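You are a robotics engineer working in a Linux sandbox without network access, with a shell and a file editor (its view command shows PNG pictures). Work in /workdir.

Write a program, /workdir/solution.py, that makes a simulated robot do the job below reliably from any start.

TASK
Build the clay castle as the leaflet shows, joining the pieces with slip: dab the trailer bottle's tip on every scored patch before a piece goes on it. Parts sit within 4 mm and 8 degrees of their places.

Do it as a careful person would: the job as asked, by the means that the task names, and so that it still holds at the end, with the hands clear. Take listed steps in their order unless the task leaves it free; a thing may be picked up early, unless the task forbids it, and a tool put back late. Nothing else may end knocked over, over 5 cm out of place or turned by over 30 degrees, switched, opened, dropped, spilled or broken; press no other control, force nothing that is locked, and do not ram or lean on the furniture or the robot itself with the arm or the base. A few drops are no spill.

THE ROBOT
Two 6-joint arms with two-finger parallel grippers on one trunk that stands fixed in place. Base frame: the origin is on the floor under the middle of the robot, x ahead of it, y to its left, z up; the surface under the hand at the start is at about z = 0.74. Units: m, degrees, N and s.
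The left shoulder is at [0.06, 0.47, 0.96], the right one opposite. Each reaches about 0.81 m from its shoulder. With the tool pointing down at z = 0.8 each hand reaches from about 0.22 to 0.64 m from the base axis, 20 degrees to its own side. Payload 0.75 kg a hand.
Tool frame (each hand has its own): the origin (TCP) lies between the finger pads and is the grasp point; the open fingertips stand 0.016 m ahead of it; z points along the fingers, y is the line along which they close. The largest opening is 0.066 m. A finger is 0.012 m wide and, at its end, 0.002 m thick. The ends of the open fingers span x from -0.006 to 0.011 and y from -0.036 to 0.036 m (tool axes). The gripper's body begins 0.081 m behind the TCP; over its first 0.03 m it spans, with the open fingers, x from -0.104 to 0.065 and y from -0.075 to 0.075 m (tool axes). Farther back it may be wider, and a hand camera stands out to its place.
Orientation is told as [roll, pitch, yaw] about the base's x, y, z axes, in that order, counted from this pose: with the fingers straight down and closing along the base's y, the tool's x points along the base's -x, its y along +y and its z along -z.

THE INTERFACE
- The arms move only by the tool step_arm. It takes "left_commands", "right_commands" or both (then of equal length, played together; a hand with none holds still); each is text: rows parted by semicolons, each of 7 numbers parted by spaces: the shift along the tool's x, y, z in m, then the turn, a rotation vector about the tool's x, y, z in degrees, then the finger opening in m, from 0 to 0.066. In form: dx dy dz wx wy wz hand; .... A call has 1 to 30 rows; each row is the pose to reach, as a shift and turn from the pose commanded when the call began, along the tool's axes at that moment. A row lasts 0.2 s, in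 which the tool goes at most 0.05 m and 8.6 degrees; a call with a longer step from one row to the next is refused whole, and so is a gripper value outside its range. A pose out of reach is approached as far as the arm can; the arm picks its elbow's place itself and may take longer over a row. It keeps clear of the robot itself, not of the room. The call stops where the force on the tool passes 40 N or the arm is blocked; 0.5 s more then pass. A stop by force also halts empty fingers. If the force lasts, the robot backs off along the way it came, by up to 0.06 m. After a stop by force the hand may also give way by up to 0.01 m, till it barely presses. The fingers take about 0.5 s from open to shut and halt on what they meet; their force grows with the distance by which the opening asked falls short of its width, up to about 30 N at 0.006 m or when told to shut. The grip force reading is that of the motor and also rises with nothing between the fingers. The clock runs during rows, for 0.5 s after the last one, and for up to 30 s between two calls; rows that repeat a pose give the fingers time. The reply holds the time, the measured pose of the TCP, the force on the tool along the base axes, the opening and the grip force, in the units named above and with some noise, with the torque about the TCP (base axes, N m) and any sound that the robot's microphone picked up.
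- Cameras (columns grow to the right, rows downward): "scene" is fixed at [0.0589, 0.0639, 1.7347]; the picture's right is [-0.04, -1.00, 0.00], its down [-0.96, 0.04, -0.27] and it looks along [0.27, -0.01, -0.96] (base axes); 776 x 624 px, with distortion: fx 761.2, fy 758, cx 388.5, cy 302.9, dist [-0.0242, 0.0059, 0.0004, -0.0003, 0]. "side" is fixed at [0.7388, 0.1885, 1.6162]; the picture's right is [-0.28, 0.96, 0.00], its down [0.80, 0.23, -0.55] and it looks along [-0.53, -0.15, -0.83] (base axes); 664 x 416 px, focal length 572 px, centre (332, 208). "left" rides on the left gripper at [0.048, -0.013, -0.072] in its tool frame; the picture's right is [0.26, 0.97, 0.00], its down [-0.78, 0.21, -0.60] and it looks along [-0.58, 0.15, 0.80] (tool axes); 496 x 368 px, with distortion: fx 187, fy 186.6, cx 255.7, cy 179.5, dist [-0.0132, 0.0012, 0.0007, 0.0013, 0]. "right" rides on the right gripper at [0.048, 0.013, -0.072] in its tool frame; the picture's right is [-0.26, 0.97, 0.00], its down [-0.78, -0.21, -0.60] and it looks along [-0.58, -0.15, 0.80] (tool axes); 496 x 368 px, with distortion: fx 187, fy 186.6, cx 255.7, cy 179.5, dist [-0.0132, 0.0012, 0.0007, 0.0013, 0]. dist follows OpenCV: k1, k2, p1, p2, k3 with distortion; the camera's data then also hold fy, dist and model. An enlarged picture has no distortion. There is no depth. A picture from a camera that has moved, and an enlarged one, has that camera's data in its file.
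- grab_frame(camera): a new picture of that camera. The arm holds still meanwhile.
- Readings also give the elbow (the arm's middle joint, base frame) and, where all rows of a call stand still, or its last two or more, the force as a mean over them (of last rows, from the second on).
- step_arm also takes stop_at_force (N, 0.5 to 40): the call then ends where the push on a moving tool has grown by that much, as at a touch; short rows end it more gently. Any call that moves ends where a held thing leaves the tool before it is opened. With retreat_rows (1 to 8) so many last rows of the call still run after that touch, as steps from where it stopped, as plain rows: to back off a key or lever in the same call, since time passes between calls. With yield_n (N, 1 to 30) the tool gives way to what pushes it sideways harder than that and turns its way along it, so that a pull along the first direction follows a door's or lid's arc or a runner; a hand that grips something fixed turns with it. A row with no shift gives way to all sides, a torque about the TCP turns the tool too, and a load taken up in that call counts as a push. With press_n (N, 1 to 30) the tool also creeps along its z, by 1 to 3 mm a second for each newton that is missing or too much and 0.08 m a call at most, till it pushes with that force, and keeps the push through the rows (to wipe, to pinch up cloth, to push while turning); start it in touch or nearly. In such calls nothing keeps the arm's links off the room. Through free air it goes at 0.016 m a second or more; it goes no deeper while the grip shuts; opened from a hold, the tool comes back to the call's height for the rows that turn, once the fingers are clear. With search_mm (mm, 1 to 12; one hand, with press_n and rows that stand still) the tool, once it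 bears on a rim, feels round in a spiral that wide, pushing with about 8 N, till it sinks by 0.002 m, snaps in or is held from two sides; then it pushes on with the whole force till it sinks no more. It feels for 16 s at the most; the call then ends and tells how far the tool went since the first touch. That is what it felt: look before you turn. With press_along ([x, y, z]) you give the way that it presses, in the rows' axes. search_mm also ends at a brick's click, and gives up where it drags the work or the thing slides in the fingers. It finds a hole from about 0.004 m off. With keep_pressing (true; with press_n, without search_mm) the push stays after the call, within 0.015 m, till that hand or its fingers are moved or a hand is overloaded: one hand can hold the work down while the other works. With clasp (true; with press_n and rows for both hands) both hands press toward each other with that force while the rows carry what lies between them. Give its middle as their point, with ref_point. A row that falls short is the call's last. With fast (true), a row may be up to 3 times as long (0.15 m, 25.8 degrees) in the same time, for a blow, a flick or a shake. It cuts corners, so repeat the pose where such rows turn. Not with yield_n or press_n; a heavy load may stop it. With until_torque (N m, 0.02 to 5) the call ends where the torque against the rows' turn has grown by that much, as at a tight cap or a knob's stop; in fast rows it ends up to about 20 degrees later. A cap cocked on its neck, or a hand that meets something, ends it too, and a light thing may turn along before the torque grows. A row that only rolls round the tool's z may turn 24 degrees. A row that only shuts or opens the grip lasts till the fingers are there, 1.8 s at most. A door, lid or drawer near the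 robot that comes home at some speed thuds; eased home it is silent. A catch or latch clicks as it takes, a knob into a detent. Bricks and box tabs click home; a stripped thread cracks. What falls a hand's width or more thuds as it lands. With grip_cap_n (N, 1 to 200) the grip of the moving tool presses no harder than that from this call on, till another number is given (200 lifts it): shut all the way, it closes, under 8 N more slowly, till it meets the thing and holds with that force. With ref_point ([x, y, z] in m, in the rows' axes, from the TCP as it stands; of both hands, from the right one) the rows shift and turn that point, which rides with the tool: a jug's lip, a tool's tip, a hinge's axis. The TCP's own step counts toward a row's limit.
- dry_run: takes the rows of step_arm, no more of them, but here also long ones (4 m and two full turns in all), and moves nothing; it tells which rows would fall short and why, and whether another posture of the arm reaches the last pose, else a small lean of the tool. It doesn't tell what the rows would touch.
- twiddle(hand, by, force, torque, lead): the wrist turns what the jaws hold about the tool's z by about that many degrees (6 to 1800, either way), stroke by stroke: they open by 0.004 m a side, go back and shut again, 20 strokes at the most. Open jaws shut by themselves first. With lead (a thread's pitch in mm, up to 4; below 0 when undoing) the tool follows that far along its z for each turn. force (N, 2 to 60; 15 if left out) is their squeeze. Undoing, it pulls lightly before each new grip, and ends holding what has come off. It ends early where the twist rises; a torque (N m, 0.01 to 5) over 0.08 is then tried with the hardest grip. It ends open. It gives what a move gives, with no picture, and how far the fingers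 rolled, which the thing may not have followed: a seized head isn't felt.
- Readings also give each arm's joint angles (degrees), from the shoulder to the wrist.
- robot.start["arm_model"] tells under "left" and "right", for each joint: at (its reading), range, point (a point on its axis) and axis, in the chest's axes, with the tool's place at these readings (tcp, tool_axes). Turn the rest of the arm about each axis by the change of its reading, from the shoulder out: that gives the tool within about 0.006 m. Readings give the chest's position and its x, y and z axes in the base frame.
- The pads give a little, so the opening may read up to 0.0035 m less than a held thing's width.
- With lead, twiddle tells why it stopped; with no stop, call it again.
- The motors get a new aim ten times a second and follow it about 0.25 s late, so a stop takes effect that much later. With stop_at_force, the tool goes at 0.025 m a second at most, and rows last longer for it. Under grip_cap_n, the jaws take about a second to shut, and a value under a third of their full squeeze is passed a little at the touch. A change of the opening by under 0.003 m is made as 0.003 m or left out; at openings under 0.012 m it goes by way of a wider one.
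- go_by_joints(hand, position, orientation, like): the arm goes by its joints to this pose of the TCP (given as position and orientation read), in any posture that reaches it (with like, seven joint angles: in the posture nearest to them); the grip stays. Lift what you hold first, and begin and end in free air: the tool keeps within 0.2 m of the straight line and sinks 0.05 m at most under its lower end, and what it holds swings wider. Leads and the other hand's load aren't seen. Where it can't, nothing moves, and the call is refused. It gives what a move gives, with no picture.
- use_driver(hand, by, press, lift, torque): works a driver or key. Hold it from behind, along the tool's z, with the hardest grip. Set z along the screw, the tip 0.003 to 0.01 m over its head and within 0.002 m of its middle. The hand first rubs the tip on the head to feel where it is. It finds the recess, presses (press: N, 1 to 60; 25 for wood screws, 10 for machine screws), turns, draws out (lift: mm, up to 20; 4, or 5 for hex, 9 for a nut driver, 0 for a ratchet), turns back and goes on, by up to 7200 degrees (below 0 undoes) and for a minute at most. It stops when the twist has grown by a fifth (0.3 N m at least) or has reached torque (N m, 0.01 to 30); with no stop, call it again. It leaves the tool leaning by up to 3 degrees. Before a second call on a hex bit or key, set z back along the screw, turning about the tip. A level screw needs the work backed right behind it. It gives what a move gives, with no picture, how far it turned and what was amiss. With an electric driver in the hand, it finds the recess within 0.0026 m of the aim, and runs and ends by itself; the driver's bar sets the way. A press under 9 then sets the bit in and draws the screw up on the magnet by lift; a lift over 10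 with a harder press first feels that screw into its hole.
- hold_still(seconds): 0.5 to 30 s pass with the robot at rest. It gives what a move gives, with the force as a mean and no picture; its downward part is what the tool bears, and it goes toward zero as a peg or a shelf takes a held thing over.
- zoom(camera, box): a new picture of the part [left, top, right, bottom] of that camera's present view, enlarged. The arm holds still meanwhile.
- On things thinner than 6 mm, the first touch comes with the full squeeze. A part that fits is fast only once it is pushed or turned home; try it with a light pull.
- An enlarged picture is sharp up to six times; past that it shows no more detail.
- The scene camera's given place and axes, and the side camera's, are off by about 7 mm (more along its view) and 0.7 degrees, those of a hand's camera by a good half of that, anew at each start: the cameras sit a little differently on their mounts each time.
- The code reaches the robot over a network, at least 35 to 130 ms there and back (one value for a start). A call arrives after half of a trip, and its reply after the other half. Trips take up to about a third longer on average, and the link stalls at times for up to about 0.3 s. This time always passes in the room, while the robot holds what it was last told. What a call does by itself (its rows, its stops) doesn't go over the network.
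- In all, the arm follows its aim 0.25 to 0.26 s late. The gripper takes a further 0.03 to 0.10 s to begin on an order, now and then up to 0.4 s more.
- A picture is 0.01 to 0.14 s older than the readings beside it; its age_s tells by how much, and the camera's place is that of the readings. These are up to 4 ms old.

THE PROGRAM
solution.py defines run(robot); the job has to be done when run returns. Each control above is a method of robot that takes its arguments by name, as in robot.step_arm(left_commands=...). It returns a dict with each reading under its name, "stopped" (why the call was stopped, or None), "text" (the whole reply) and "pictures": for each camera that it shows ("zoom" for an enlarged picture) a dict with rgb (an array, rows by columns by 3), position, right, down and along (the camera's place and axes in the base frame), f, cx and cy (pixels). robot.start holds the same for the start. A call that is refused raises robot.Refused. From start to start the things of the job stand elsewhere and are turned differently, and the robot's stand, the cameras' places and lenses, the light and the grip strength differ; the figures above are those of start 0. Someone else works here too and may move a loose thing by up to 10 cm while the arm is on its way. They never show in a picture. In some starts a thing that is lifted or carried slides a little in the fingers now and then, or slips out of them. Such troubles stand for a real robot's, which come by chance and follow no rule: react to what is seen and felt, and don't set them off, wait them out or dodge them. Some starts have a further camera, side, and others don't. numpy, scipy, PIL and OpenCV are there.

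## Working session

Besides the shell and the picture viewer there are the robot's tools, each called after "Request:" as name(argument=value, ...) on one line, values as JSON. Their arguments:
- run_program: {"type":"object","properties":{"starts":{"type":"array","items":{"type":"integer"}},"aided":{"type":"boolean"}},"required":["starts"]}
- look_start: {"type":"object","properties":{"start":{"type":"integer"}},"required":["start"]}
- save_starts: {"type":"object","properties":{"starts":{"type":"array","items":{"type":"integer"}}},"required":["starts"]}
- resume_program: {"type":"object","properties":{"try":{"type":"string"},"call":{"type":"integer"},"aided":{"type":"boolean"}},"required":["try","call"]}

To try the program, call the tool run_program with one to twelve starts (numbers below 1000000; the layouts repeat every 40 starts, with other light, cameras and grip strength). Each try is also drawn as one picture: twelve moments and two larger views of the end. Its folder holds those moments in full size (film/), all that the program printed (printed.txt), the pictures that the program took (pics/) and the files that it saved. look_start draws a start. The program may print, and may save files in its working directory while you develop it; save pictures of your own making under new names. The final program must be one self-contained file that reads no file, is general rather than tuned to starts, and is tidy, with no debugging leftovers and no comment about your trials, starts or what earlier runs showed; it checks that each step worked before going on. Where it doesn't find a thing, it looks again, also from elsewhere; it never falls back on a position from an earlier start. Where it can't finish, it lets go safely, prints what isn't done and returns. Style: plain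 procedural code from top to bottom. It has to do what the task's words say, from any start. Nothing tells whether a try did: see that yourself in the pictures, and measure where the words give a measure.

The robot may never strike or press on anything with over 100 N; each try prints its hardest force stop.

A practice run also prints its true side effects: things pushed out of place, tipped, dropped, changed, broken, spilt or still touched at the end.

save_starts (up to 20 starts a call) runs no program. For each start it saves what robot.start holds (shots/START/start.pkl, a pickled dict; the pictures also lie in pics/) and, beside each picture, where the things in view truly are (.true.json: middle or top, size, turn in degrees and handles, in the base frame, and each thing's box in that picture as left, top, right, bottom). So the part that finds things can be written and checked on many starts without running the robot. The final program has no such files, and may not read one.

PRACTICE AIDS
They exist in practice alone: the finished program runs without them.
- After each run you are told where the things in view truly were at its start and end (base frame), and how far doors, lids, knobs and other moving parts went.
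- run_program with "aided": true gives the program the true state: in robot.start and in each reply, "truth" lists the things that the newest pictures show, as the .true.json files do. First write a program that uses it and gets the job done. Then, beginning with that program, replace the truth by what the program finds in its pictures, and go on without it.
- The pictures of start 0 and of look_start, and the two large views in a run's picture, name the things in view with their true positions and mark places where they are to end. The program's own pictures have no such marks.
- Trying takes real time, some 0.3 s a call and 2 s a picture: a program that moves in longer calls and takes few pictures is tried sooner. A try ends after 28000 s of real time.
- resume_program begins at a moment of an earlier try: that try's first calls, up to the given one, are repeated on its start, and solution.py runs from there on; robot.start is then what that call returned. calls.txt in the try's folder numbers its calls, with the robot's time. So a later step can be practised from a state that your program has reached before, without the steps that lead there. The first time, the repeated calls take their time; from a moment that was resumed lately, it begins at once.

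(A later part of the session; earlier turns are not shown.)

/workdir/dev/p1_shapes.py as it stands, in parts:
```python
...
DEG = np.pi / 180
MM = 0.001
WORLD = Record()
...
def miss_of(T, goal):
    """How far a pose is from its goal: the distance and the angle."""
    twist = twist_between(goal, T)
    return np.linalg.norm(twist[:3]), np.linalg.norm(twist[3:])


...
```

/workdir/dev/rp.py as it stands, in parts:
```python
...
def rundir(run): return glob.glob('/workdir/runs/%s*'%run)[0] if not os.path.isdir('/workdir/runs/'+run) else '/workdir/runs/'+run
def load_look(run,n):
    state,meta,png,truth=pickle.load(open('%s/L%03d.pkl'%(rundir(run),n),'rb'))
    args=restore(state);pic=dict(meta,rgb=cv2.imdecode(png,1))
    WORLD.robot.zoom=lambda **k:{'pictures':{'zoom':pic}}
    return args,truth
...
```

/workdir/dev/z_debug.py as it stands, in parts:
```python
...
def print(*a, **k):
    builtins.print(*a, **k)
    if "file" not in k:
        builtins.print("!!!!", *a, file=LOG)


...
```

```bash
cd /workdir/runs; cat > /workdir/dev/sl.sh <<'E'
#!/bin/sh
# sl.sh run_start from_time to_time [width]
r=$(printf "%03d" ${1%_*}); awk -v a=$2 -v b=$3 '/^\[/{t=$0; sub(/^\[ */,"",t); t=t+0} t>=a&&t<=b' /workdir/runs/${r}_start${1#*_}/log.txt | sed 's/  */ /g; s/ c[0-9]* p[0-9]*\]/]/; s/ [0-9.]*s tool/ tool/; s/\[ /[/g; s/ \]/]/g; s/-0\. /0 /g; s/settle //' | cut -c1-${4:-170}
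E
chmod +x /workdir/dev/sl.sh; /workdir/dev/sl.sh 49_4010 535 700
```

```text
[535] touch miss [0 0 1.1][0.2 -0.2 -0.] F [1.2, 0.5, 4.4]
[538] touch miss [-0.5 0.7 1.][0.2 -0.4 0.1] F [4.8, 2.0, 6.1]
[540] touch miss [-0.6 -1.2 1.][-0.2 0.1 0.1] F [-2.2, -2.9, 3.1]
[544] L98 r q0.96 h0.77 tool[-0.2 -0.2 0.3][0 -0.1 -0.1] held(252)[0 0.1 0.][-0.2 0.1 -0.4] 
[544] put_down bottle on stand
[548] miss [0.3 0.3 -2.4][-0.2 0.2 0.] F [-3.5, 0.3, -0.8]
[548] L99 r q0.90 h0.88 tool[0.5 0.3 0.1][-0.1 0. 0.1] stand(79,0.92,0.83)[-1.2 -0.4 0.][0. 0 0.] held(254)[0.4 0.1 -0.3][-0.1 0.2 -0.2] 
[551] touch miss [1.3 -0.2 3.1][-0.2 -0.4 -0.3] F [1.7, -0.3, 4.1]
[551] touch_down -> 0.6 0.0s
[553] fingers 62.4 -> 62.6
[554] pick roof right tilt 20 at [506.2 -253.5 748.] cost 2.0
[565] miss [0.9 2. 4.][0.7 -0.4 0.5] F [2.3, 1.0, 2.6]
[565] L100 r q0.72 h tool[0.9 0.8 -0.2][0.1 0. -0.] roof(498,0.74,0.59)[-0.4 -0.1 -0.][0 0 0.2]
[568] miss [-0.8 0.2 -0.4][-0.1 0.3 -0.4] F [0.5, -0.7, 2.6]
[568] L101 r q0.71 h tool[0. 0.2 -0.2][0. 0. 0.] roof(518,0.73,0.60)[0.2 0 0.][0 0 -0.]
[570] miss [0.8 0.4 0.5][0.1 0 0.1] F [1.4, -0.3, 1.6]
[572] fingers 0.0 -> 57.3
[573] join roof
[582] L102 r q0.69 h0.66/0.66 tool[0.4 0. -0.6][0.1 -0.1 -0.1] floor(156,0.71,0.59)[-0.2 0.1 0.][0 0. 0.2] held(506)[-0.1 -0.2 -0.3][-0.2 0.3 0.2] 
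[585] miss [-0.6 -2.3 -3.4][-0.4 0.5 -0.6] F [2.0, 1.6, 1.8]
[585] L103 r q0.97 h0.65/0.65 tool[0. -0.1 0.][0 0. -0.1] held(504)[0. 0.1 0.][-0.1 0. -0.] 
[588] miss [0.5 0.2 0.5][0. -0.3 0.] F [1.0, 0.6, 1.6]
[588] L104 r q0.98 h0.64/0.66 tool[-0.1 0. -0.1][0. 0 0.] held(503)[0 -0.1 -0.][0.2 0 -0.] 
[591] miss [-1.3 0.2 -1.][-0.2 0.1 0.1] F [1.4, 0.2, 1.2]
[591] L105 r q1.02 h0.65/0.65 tool[0.1 0 0.2][0 0 0.] held(286)[0.2 0 -0.3][0 0.2 -0.1] 
[594] touch miss [1.1 -0.5 2.5][-0.1 -0.1 0.2] F [5.8, 2.9, 5.5]
[594] touch_down -> -0.0 0.0s
[594] L106 r q1.01 h0.53/0.62 tool[0.1 0 0.3][0 0. 0.] held(241)[-1. -0.1 1.4][0.1 -0.2 -0.1] 
[597] touch miss [0.8 -0.4 1.9][-0.1 0.1 0.3] F [-0.8, -1.8, 4.2]
[597] touch_down -> -0.6 0.0s
[598] fingers 66.0 -> 66.0
[598] L107 r q0.58 h tool[0.4 0.3 0.3][0. 0 -0.] roof(521,0.60,0.44)[0.2 -0.1 -0.1][-0.1 0. -0.1] floor(201,0.73,0.62)[-3.4 -2.8 0.][0 0 0.] 
[600] fingers 0.0 -> 57.3
[600] L108 r q1.04 h0.58/0.62 tool[-0.2 -0.1 -0.3][0 0.1 0.] held(249)[0.3 -0.3 -0.4][-0.3 -0.1 0.2] 
[603] touch miss [-0.9 -2. 2.3][0 0.6 0.4] F [3.9, 0.2, 9.2]
[603] touch_down -> -0.2 0.0s
[603] L109 r q0.78 h0.51/0.56 tool[0.4 0 -0.1][0. 0 -0.] held(301)[-0.2 0. 0.4][-0.1 -0.2 -0.] 
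[606] touch miss [-1.9 -1.5 2.][-0.3 0.8 0.2] F [-3.5, -4.5, 6.3]
[606] touch_down -> -0.5 0.0s
[606] L110 r q0.78 h0.51/0.56 tool[0.4 -1.2 0.1][0 0. -0.1] held(268)[0 0. -0.1][0 -0.4 -0.] 
[609] touch miss [-0.9 -2.9 2.][-0.2 0.7 0.2] F [-1.3, -2.8, 5.6]
[609] touch_down -> -0.5 0.0s
[611] fingers 66.0 -> 66.0
[611] L111 r q0.56 h tool[0.2 0.4 0.6][0. -0.1 0.] roof(522,0.58,0.41)[0.3 0.8 -0.1][0 0. -0.1] floor(240,0.75,0.65)[-4.3 -2.9 0.][-0.1 0 0.1] 
[613] fingers 0.0 -> 57.3
[613] L112 r q1.01 h0.60/0.60 tool[-0.3 -0.1 -0.5][0 0.1 -0.] held(269)[-0.3 -0.2 0.2][-0.5 -0.2 -0.] 
[616] touch miss [0.6 -1.4 1.5][0. 0.4 0.4] F [5.2, 2.0, 8.2]
[616] touch_down -> -1.0 0.0s
[618] fingers 66.0 -> 66.0
[618] L113 r q0.60 h tool[0. 0.3 0.5][0 -0.1 0.] roof(510,0.62,0.45)[0. 0.2 -0.1][0 0.1 0.] floor(279,0.67,0.61)[-5. -2.4 0.][0. 0. 0.3] 
[620] fingers 0.0 -> 57.3
[620] L114 r q1.01 h0.57/0.64 tool[-0.1 0.1 -0.2][0 0.1 -0.] held(254)[-0.1 -0.3 0.2][-0.4 -0.2 0.1] 
[623] touch miss [-0.9 -2.4 1.6][-0.3 0.6 0.3] F [3.5, -1.6, 8.8]
[623] touch_down -> -0.9 0.0s
[623] L115 r q0.85 h0.51/0.56 tool[-0.8 -0.6 -0.1][0 0.1 0.1] held(343)[0.4 0.1 -0.5][0 -0.4 0.2] 
[626] touch miss [-1.4 -3.6 2.][-0.3 0.6 0.1] F [-4.0, -4.8, 7.5]
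[626] touch_down -> -0.5 0.0s
[627] fingers 66.0 -> 66.0
[627] L116 r q0.56 h tool[0.2 0.2 0.6][0. -0.1 0.] roof(501,0.58,0.46)[0.3 0.9 -0.1][0 0.1 0.1] floor(305,0.65,0.60)[-4.7 -2.4 0.][0 0. 0.3] 
[629] fingers 0.0 -> 57.3
[629] L117 r q1.04 h0.62/0.64 tool[0. 0 -0.4][0 0.1 -0.] held(283)[-0.1 -0.4 0.2][-0.2 -0.2 0.2] 
!!!! 629 s: the roof does not on its place
[629] recover 
[635] P118 4.9s lost [] tipped [('bottle', 0), ('spire', 1), ('tower', 2)] unknown []
[635] put_down roof on board
[649] miss [-1.8 1.1 2.3][0.2 0.3 0.6] F [1.4, 1.6, 1.6]
[649] L119 r q0.92 h0.56/0.58 tool[-0.3 0.6 -1.2][0. 0. -0.] held(492)[1.6 0.2 2.7][-0.2 1.1 -0.4] 
[652] miss [1.2 -1.4 -1.7][-0.1 -0.3 0.] F [1.7, 1.8, 2.1]
[652] L120 r q0.91 h0.53/0.58 tool[0 0 -0.4][0 0. 0.] held(498)[-0.2 0 0.3][0.2 -0.1 0.2] 
[655] touch miss [-0.1 0.1 1.5][0.1 0.1 -0.2] F [2.0, 0.1, 2.4]
[655] touch_down -> -1.0 0.0s
[657] fingers 66.0 -> 66.0
[658] ROUND ['roof']
[658] review roof
[658] ROUND ['roof']
[658] pick roof right tilt 20 at [472.2 32.2 748.] cost 3.5
[660] miss [1.1 0.1 2.1][0.1 -0.2 -0.1] F [0.5, 0.9, 1.8]
[660] L121 r q0.68 h tool[-0.3 0.2 1.1][0.1 0.1 -0.] roof(501,0.70,0.56)[-0.3 0.5 -0.][0 0 -0.3]
[663] miss [-0.2 0.5 0.9][-0.2 0. 0.1] F [1.7, 1.6, 1.9]
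[664] fingers 0.0 -> 57.3
[666] join roof
[671] L122 r q0.76 h0.65/0.72 tool[0.5 -0.1 -0.2][0.1 0 0.] floor(144,0.78,0.64)[-0.4 0 0.][0 0 0.2] held(512)[-0.1 -0.3 -0.2][-0.4 -0.6 0.1] 
[674] miss [1.5 -0.8 -2.9][-0.1 0.4 -0.8] F [1.3, -0.5, 0.6]
[674] L123 r q0.98 h0.66/0.71 tool[0.3 -0.1 -0.][0 0. -0.] held(460)[0. 0.1 -0.2][-0.1 0.3 0.1] 
[677] miss [0.6 -0.4 1.3][0.1 -0.1 0.] F [1.9, 0.5, 1.3]
[677] L124 r q1.04 h0.66/0.67 tool[-0.3 0. 0.2][0 0. 0.] held(320)[0.1 0. -0.1][0 0.1 -0.] 
[680] touch miss [-0.5 -1. 2.5][-0.1 0.1 0.2] F [3.0, -0.6, 8.5]
[680] touch_down -> 0.0 0.0s
[680] L125 r q0.98 h0.58/0.57 tool[0.1 0.1 0.2][0 0. -0.] held(215)[-0.2 0. 0.2][-0.1 0. 0.2] 
[683] touch miss [-2.2 -1.7 2.8][-0.3 0.6 0.5] F [-2.0, -3.4, 9.4]
[683] touch_down -> 0.3 0.0s
[683] L126 r q1.01 h0.49/0.54 tool[0.8 0.3 -0.2][0. 0 -0.] held(293)[-0.2 0. 0.1][0. 0 0.] 
[686] touch miss [-2.4 -2. 2.1][-0.7 0.6 0.7] F [-2.4, -4.1, 9.9]
[686] touch_down -> -0.4 0.0s
[686] L127 r q0.93 h0.57/0.56 tool[0.8 0.5 0.][0. 0. -0.] held(296)[0.2 0. -0.1][0 -0.5 -0.] 
[689] touch miss [-1.5 -2.3 2.2][-0.5 0.6 0.4] F [-1.7, -2.9, 8.9]
[689] touch_down -> -0.3 0.0s
[689] L128 r q0.97 h0.55/0.59 tool[0.1 0.4 0.][0 0. -0.] held(258)[-0.1 -0.1 -0.1][0.3 -0.4 -0.1] 
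[692] touch miss [-2.9 -2.2 2.4][-0.4 0.6 0.4] F [-1.3, -2.3, 10.9]
[692] touch_down -> -0.1 0.0s
[692] L129 r q0.95 h0.48/0.58 tool[0.8 0.1 0.][0 0 -0.] held(245)[-0.8 -0.1 0.9][0.1 -0.5 -0.3] 
[695] touch miss [-1.9 -1.3 1.5][-0.3 0.4 0.3] F [-0.6, -2.4, 11.0]
[695] touch_down -> -1.0 0.0s
[696] fingers 66.0 -> 66.0
[696] L130 r q0.58 h tool[-0.3 0.2 0.3][0. 0.1 0.] roof(527,0.60,0.39)[-0.5 -0.6 -0.][0 0. -0.3] floor(158,0.79,0.67)[-1.6 -0.2 -0.][0 -0.1 -0.1] 
[698] L131 r q0.66 h tool[-0.7 0 0.7][0. 0 0.1] roof(482,0.68,0.47)[-0.5 0.3 -0.1][0. 0. 0.2] floor(156,0.71,0.65)[-0.5 0.1 0.][0 0 -0.] 
[698] measure_castle -1
```

```bash
cd /workdir/dev; export OMP_NUM_THREADS=1; cat > floortrace.py <<'E'
exec(open('/workdir/dev/rp.py').read())
for a in sys.argv[1:]:
    r,s=a.split('_');run='%03d_start%s'%(int(r),s);last=None;print(a,end=': ')
    for f in sorted(glob.glob(rundir(run)+'/L*.pkl')):
        n=int(f[-7:-4]);load_look(run,n);T=WORLD.floor.T
        if last is None or miss_of(T,last)[0]>4*MM or miss_of(T,last)[1]>3*DEG:
            print('L%d %.0fs (%.0f %.0f %.0f)'%(n,WORLD.time,T[0,3]/MM,T[1,3]/MM,np.arctan2(T[1,0],T[0,0])/DEG),end=' | ');last=T
    print()
E
python3 floortrace.py 49_4010 49_4026 49_4020 49_4009; ./sl.sh 49_4026 485 560 150
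```

```text
49_4010: L2 46s (530 -89 -91) | L108 600s (524 -93 -90) | L112 613s (519 -95 -90) | L114 620s (514 -97 -90) | L117 629s (509 -99 -89) | L119 649s (514 -150 -94) | L131 698s (509 -152 -94) | L189 1034s (506 -154 -93) | 
49_4026: L2 46s (466 -120 -90) | L102 552s (459 -120 -90) | L104 557s (454 -121 -90) | L106 575s (523 -328 -110) | L117 616s (531 -333 -108) | L120 624s (526 -333 -107) | L124 636s (530 -339 -106) | L126 653s (514 -365 -102) | L167 1079s (509 -364 -102) | 
49_4020: L2 46s (434 -164 92) | L63 389s (420 -164 98) | L86 643s (404 -164 107) | 
49_4009: L2 46s (565 43 -76) | L56 322s (562 45 -76) | L71 378s (557 46 -77) | L80 426s (553 44 -76) | L97 604s (555 47 -75) | L121 733s (554 58 -74) | L192 1596s (561 62 -71) | L194 1601s (564 66 -69) | L198 1612s (567 72 -67) | L201 1633s (652 377 -26) | L206 1678s (640 386 -25) | 
[485] miss [1. 0.5 0.6][-0.3 -0.3 0.3] F [0.7, 0.7, 1.6]
[485] L86 r q0.87 h0.95 tool[-0.3 0.4 -0.2][-0.2 0 -0.] stand(73,0.89,0.78)[0.3 0.4 -0.][0. 0. 0.] held(272)[0.3 -0.2 -0.1][0 0.1 -0.3] 
[488] touch miss [0.3 0. 2.5][0.1 0.2 -0.1] F [2.7, -0.5, 8.4]
[488] touch_down -> -0.0 0.0s
[490] fingers 62.4 -> 61.9
[491] pick roof right tilt 0 at [401.7 -287. 748.] cost 1.6
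[499] miss [-0.7 -0.9 0.1][0.3 0.2 -0.1] F [0.5, -1.3, 2.0]
[499] L87 r q0.09 h tool[-0.1 0.1 0.2][-0.1 0 0.] roof(415,0.14,0.13)[0. 0. 0.][0. 0. 0.]
!!!! 499 s: the roof is not where the right hand expected it
[499] recover 
[504] P88 2.1s lost [] tipped [('bottle', 0), ('turret', 2), ('spire', 0), ('tower', 93)] unknown []
[510] L89 r q1.03 h tool[0.3 0.2 -0.3][0.1 0.2 -0.1]
[510] ROUND ['roof']
[510] pick roof right tilt 10 at [339.8 -326.5 748.] cost 4.3
[514] miss [0. -1.3 0.6][-0.3 0. 0.1] F [1.0, 0.5, 2.2]
[514] L90 r q0.73 h tool[-0.1 0.1 0.5][0. 0 0.] roof(367,0.75,0.61)[0.2 -0.1 -0.1][0. 0 0.]
[516] miss [-0.2 0.8 0.2][-0.2 0.1 -0.2] F [0.4, -0.6, 1.6]
[518] fingers 0.0 -> 57.2
[519] join roof
[524] L91 r q0.58 h0.78 tool[0. -0.2 -0.2][0. -0.1 -0.1] floor(17,1.00,0.30)[0.2 0.1 -0.][0. 0 0.1] held(518)[-0.3 -0.2 -0.3][0.1 -0.3 -0.2] 
[526] miss [-0.5 0.7 -1.3][0.4 0.2 0.3] F [0.7, -0.4, 0.3]
[526] L92 r q h0.80 tool[0. 0. 0.][0 0. 0.] held(518)[0.1 0. -0.][-0.1 0. 0.] 
[529] miss [0 -0.1 -0.][0. 0 0.4] F [0.8, -0.1, 0.9]
[529] L93 r q h0.79 tool[0. 0. 0.][0 0. 0.] held(517)[0. 0. -0.][-0.1 0.1 -0.] 
[532] touch miss [-0.9 -0.5 1.8][0 0.1 -0.1] F [-3.8, -3.7, 3.7]
[532] touch_down -> -0.7 0.0s
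[532] L94 r q h0.79 tool[0. 0. 0.][0 0. 0.] held(512)[0 0. -0.][0. 0. -0.] 
[534] touch miss [-0.5 0.2 2.][-0.1 0 0.1] F [1.0, 0.3, 4.2]
[534] touch_down -> -0.5 0.0s
[536] fingers 66.0 -> 65.9
[536] L95 r q0.77 h tool[0.6 -0.2 0.4][0.1 -0.1 -0.] roof(403,0.79,0.72)[0.8 -0.1 -0.][0. 0 -0.] floor(38,0.97,0.70)[-2.6 0.4 0.][0 0. 0.] 
[537] fingers 0.0 -> 57.2
[537] L96 r q h0.80 tool[0 0. -0.][0 0. 0.] held(513)[0.3 -0.2 -0.1][-0.2 0.1 -0.1] 
[540] touch miss [-0.4 -2. 2.5][-0.5 0.2 -0.4] F [2.5, 1.2, 10.1]
[540] touch_down -> 0.0 0.0s
[540] L97 r q h0.81 tool[0 0. -0.][0 0. 0.] held(504)[0 0.1 0.1][-0.1 -0.5 -0.] 
[542] touch miss [-2. -0.7 2.4][-0.3 0.4 -0.5] F [3.7, 3.2, 10.2]
[542] touch_down -> -0.1 0.0s
[542] L98 r q h0.83 tool[0 0. -0.][0 0. 0.] held(510)[0 0 -0.1][0.1 -0.3 0.] 
[544] touch miss [-3.8 0.7 2.5][-0.4 0.6 -0.1] F [-0.4, 0.9, 10.0]
[544] touch_down -> -0.0 0.0s
[544] L99 r q h0.82 tool[0 0. -0.][0 0. 0.] held(510)[0 0. 0.][0. -0.3 -0.] 
[547] touch miss [-3.4 1.5 2.3][-0.3 0.3 0.2] F [1.1, 1.4, 7.1]
[547] touch_down -> -0.2 0.0s
[547] L100 r q h0.84 tool[0 0. -0.][0 0. 0.] held(505)[0 0. -0.][0. -0.2 -0.] 
[549] touch miss [-2.6 0.5 2.3][-0.2 0.3 -0.2] F [-0.6, -1.2, 7.2]
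[549] touch_down -> -0.2 0.0s
[551] fingers 66.0 -> 65.9
[551] L101 r q0.76 h tool[0.7 -0.2 -0.1][-0.1 0.2 0.] roof(404,0.83,0.81)[0.8 -0.2 -0.][0 0 -0.] floor(151,0.78,0.70)[-3.9 0.1 0.][0.1 0 0.2] 
[552] fingers 0.0 -> 57.2
[552] L102 r q h0.81 tool[0 0. -0.][0 0 0.] held(514)[0 -0.2 -0.1][0.1 0.2 -0.] 
[554] touch miss [-0.8 -1.3 2.1][-0.1 0.2 -0.4] F [4.6, 4.9, 9.2]
[554] touch_down -> -0.4 0.0s
[556] fingers 66.0 -> 65.9
[556] L103 r q0.84 h tool[0.6 0.4 0.2][0. 0. 0.1] roof(405,0.86,0.82)[0.5 0.4 -0.1][0 0. 0.1] floor(88,0.89,0.76)[-4.8 -1.1 0.1][0. -0.1 -0.1] 
[557] fingers 0.0 -> 57.2
[557] L104 r q h0.84 tool[0 0 -0.][0 0 0.] held(514)[-0.1 -0.1 0.][-0.1 0.2 -0.1] 
!!!! 557 s: the roof does not on its place
[557] recover 
```

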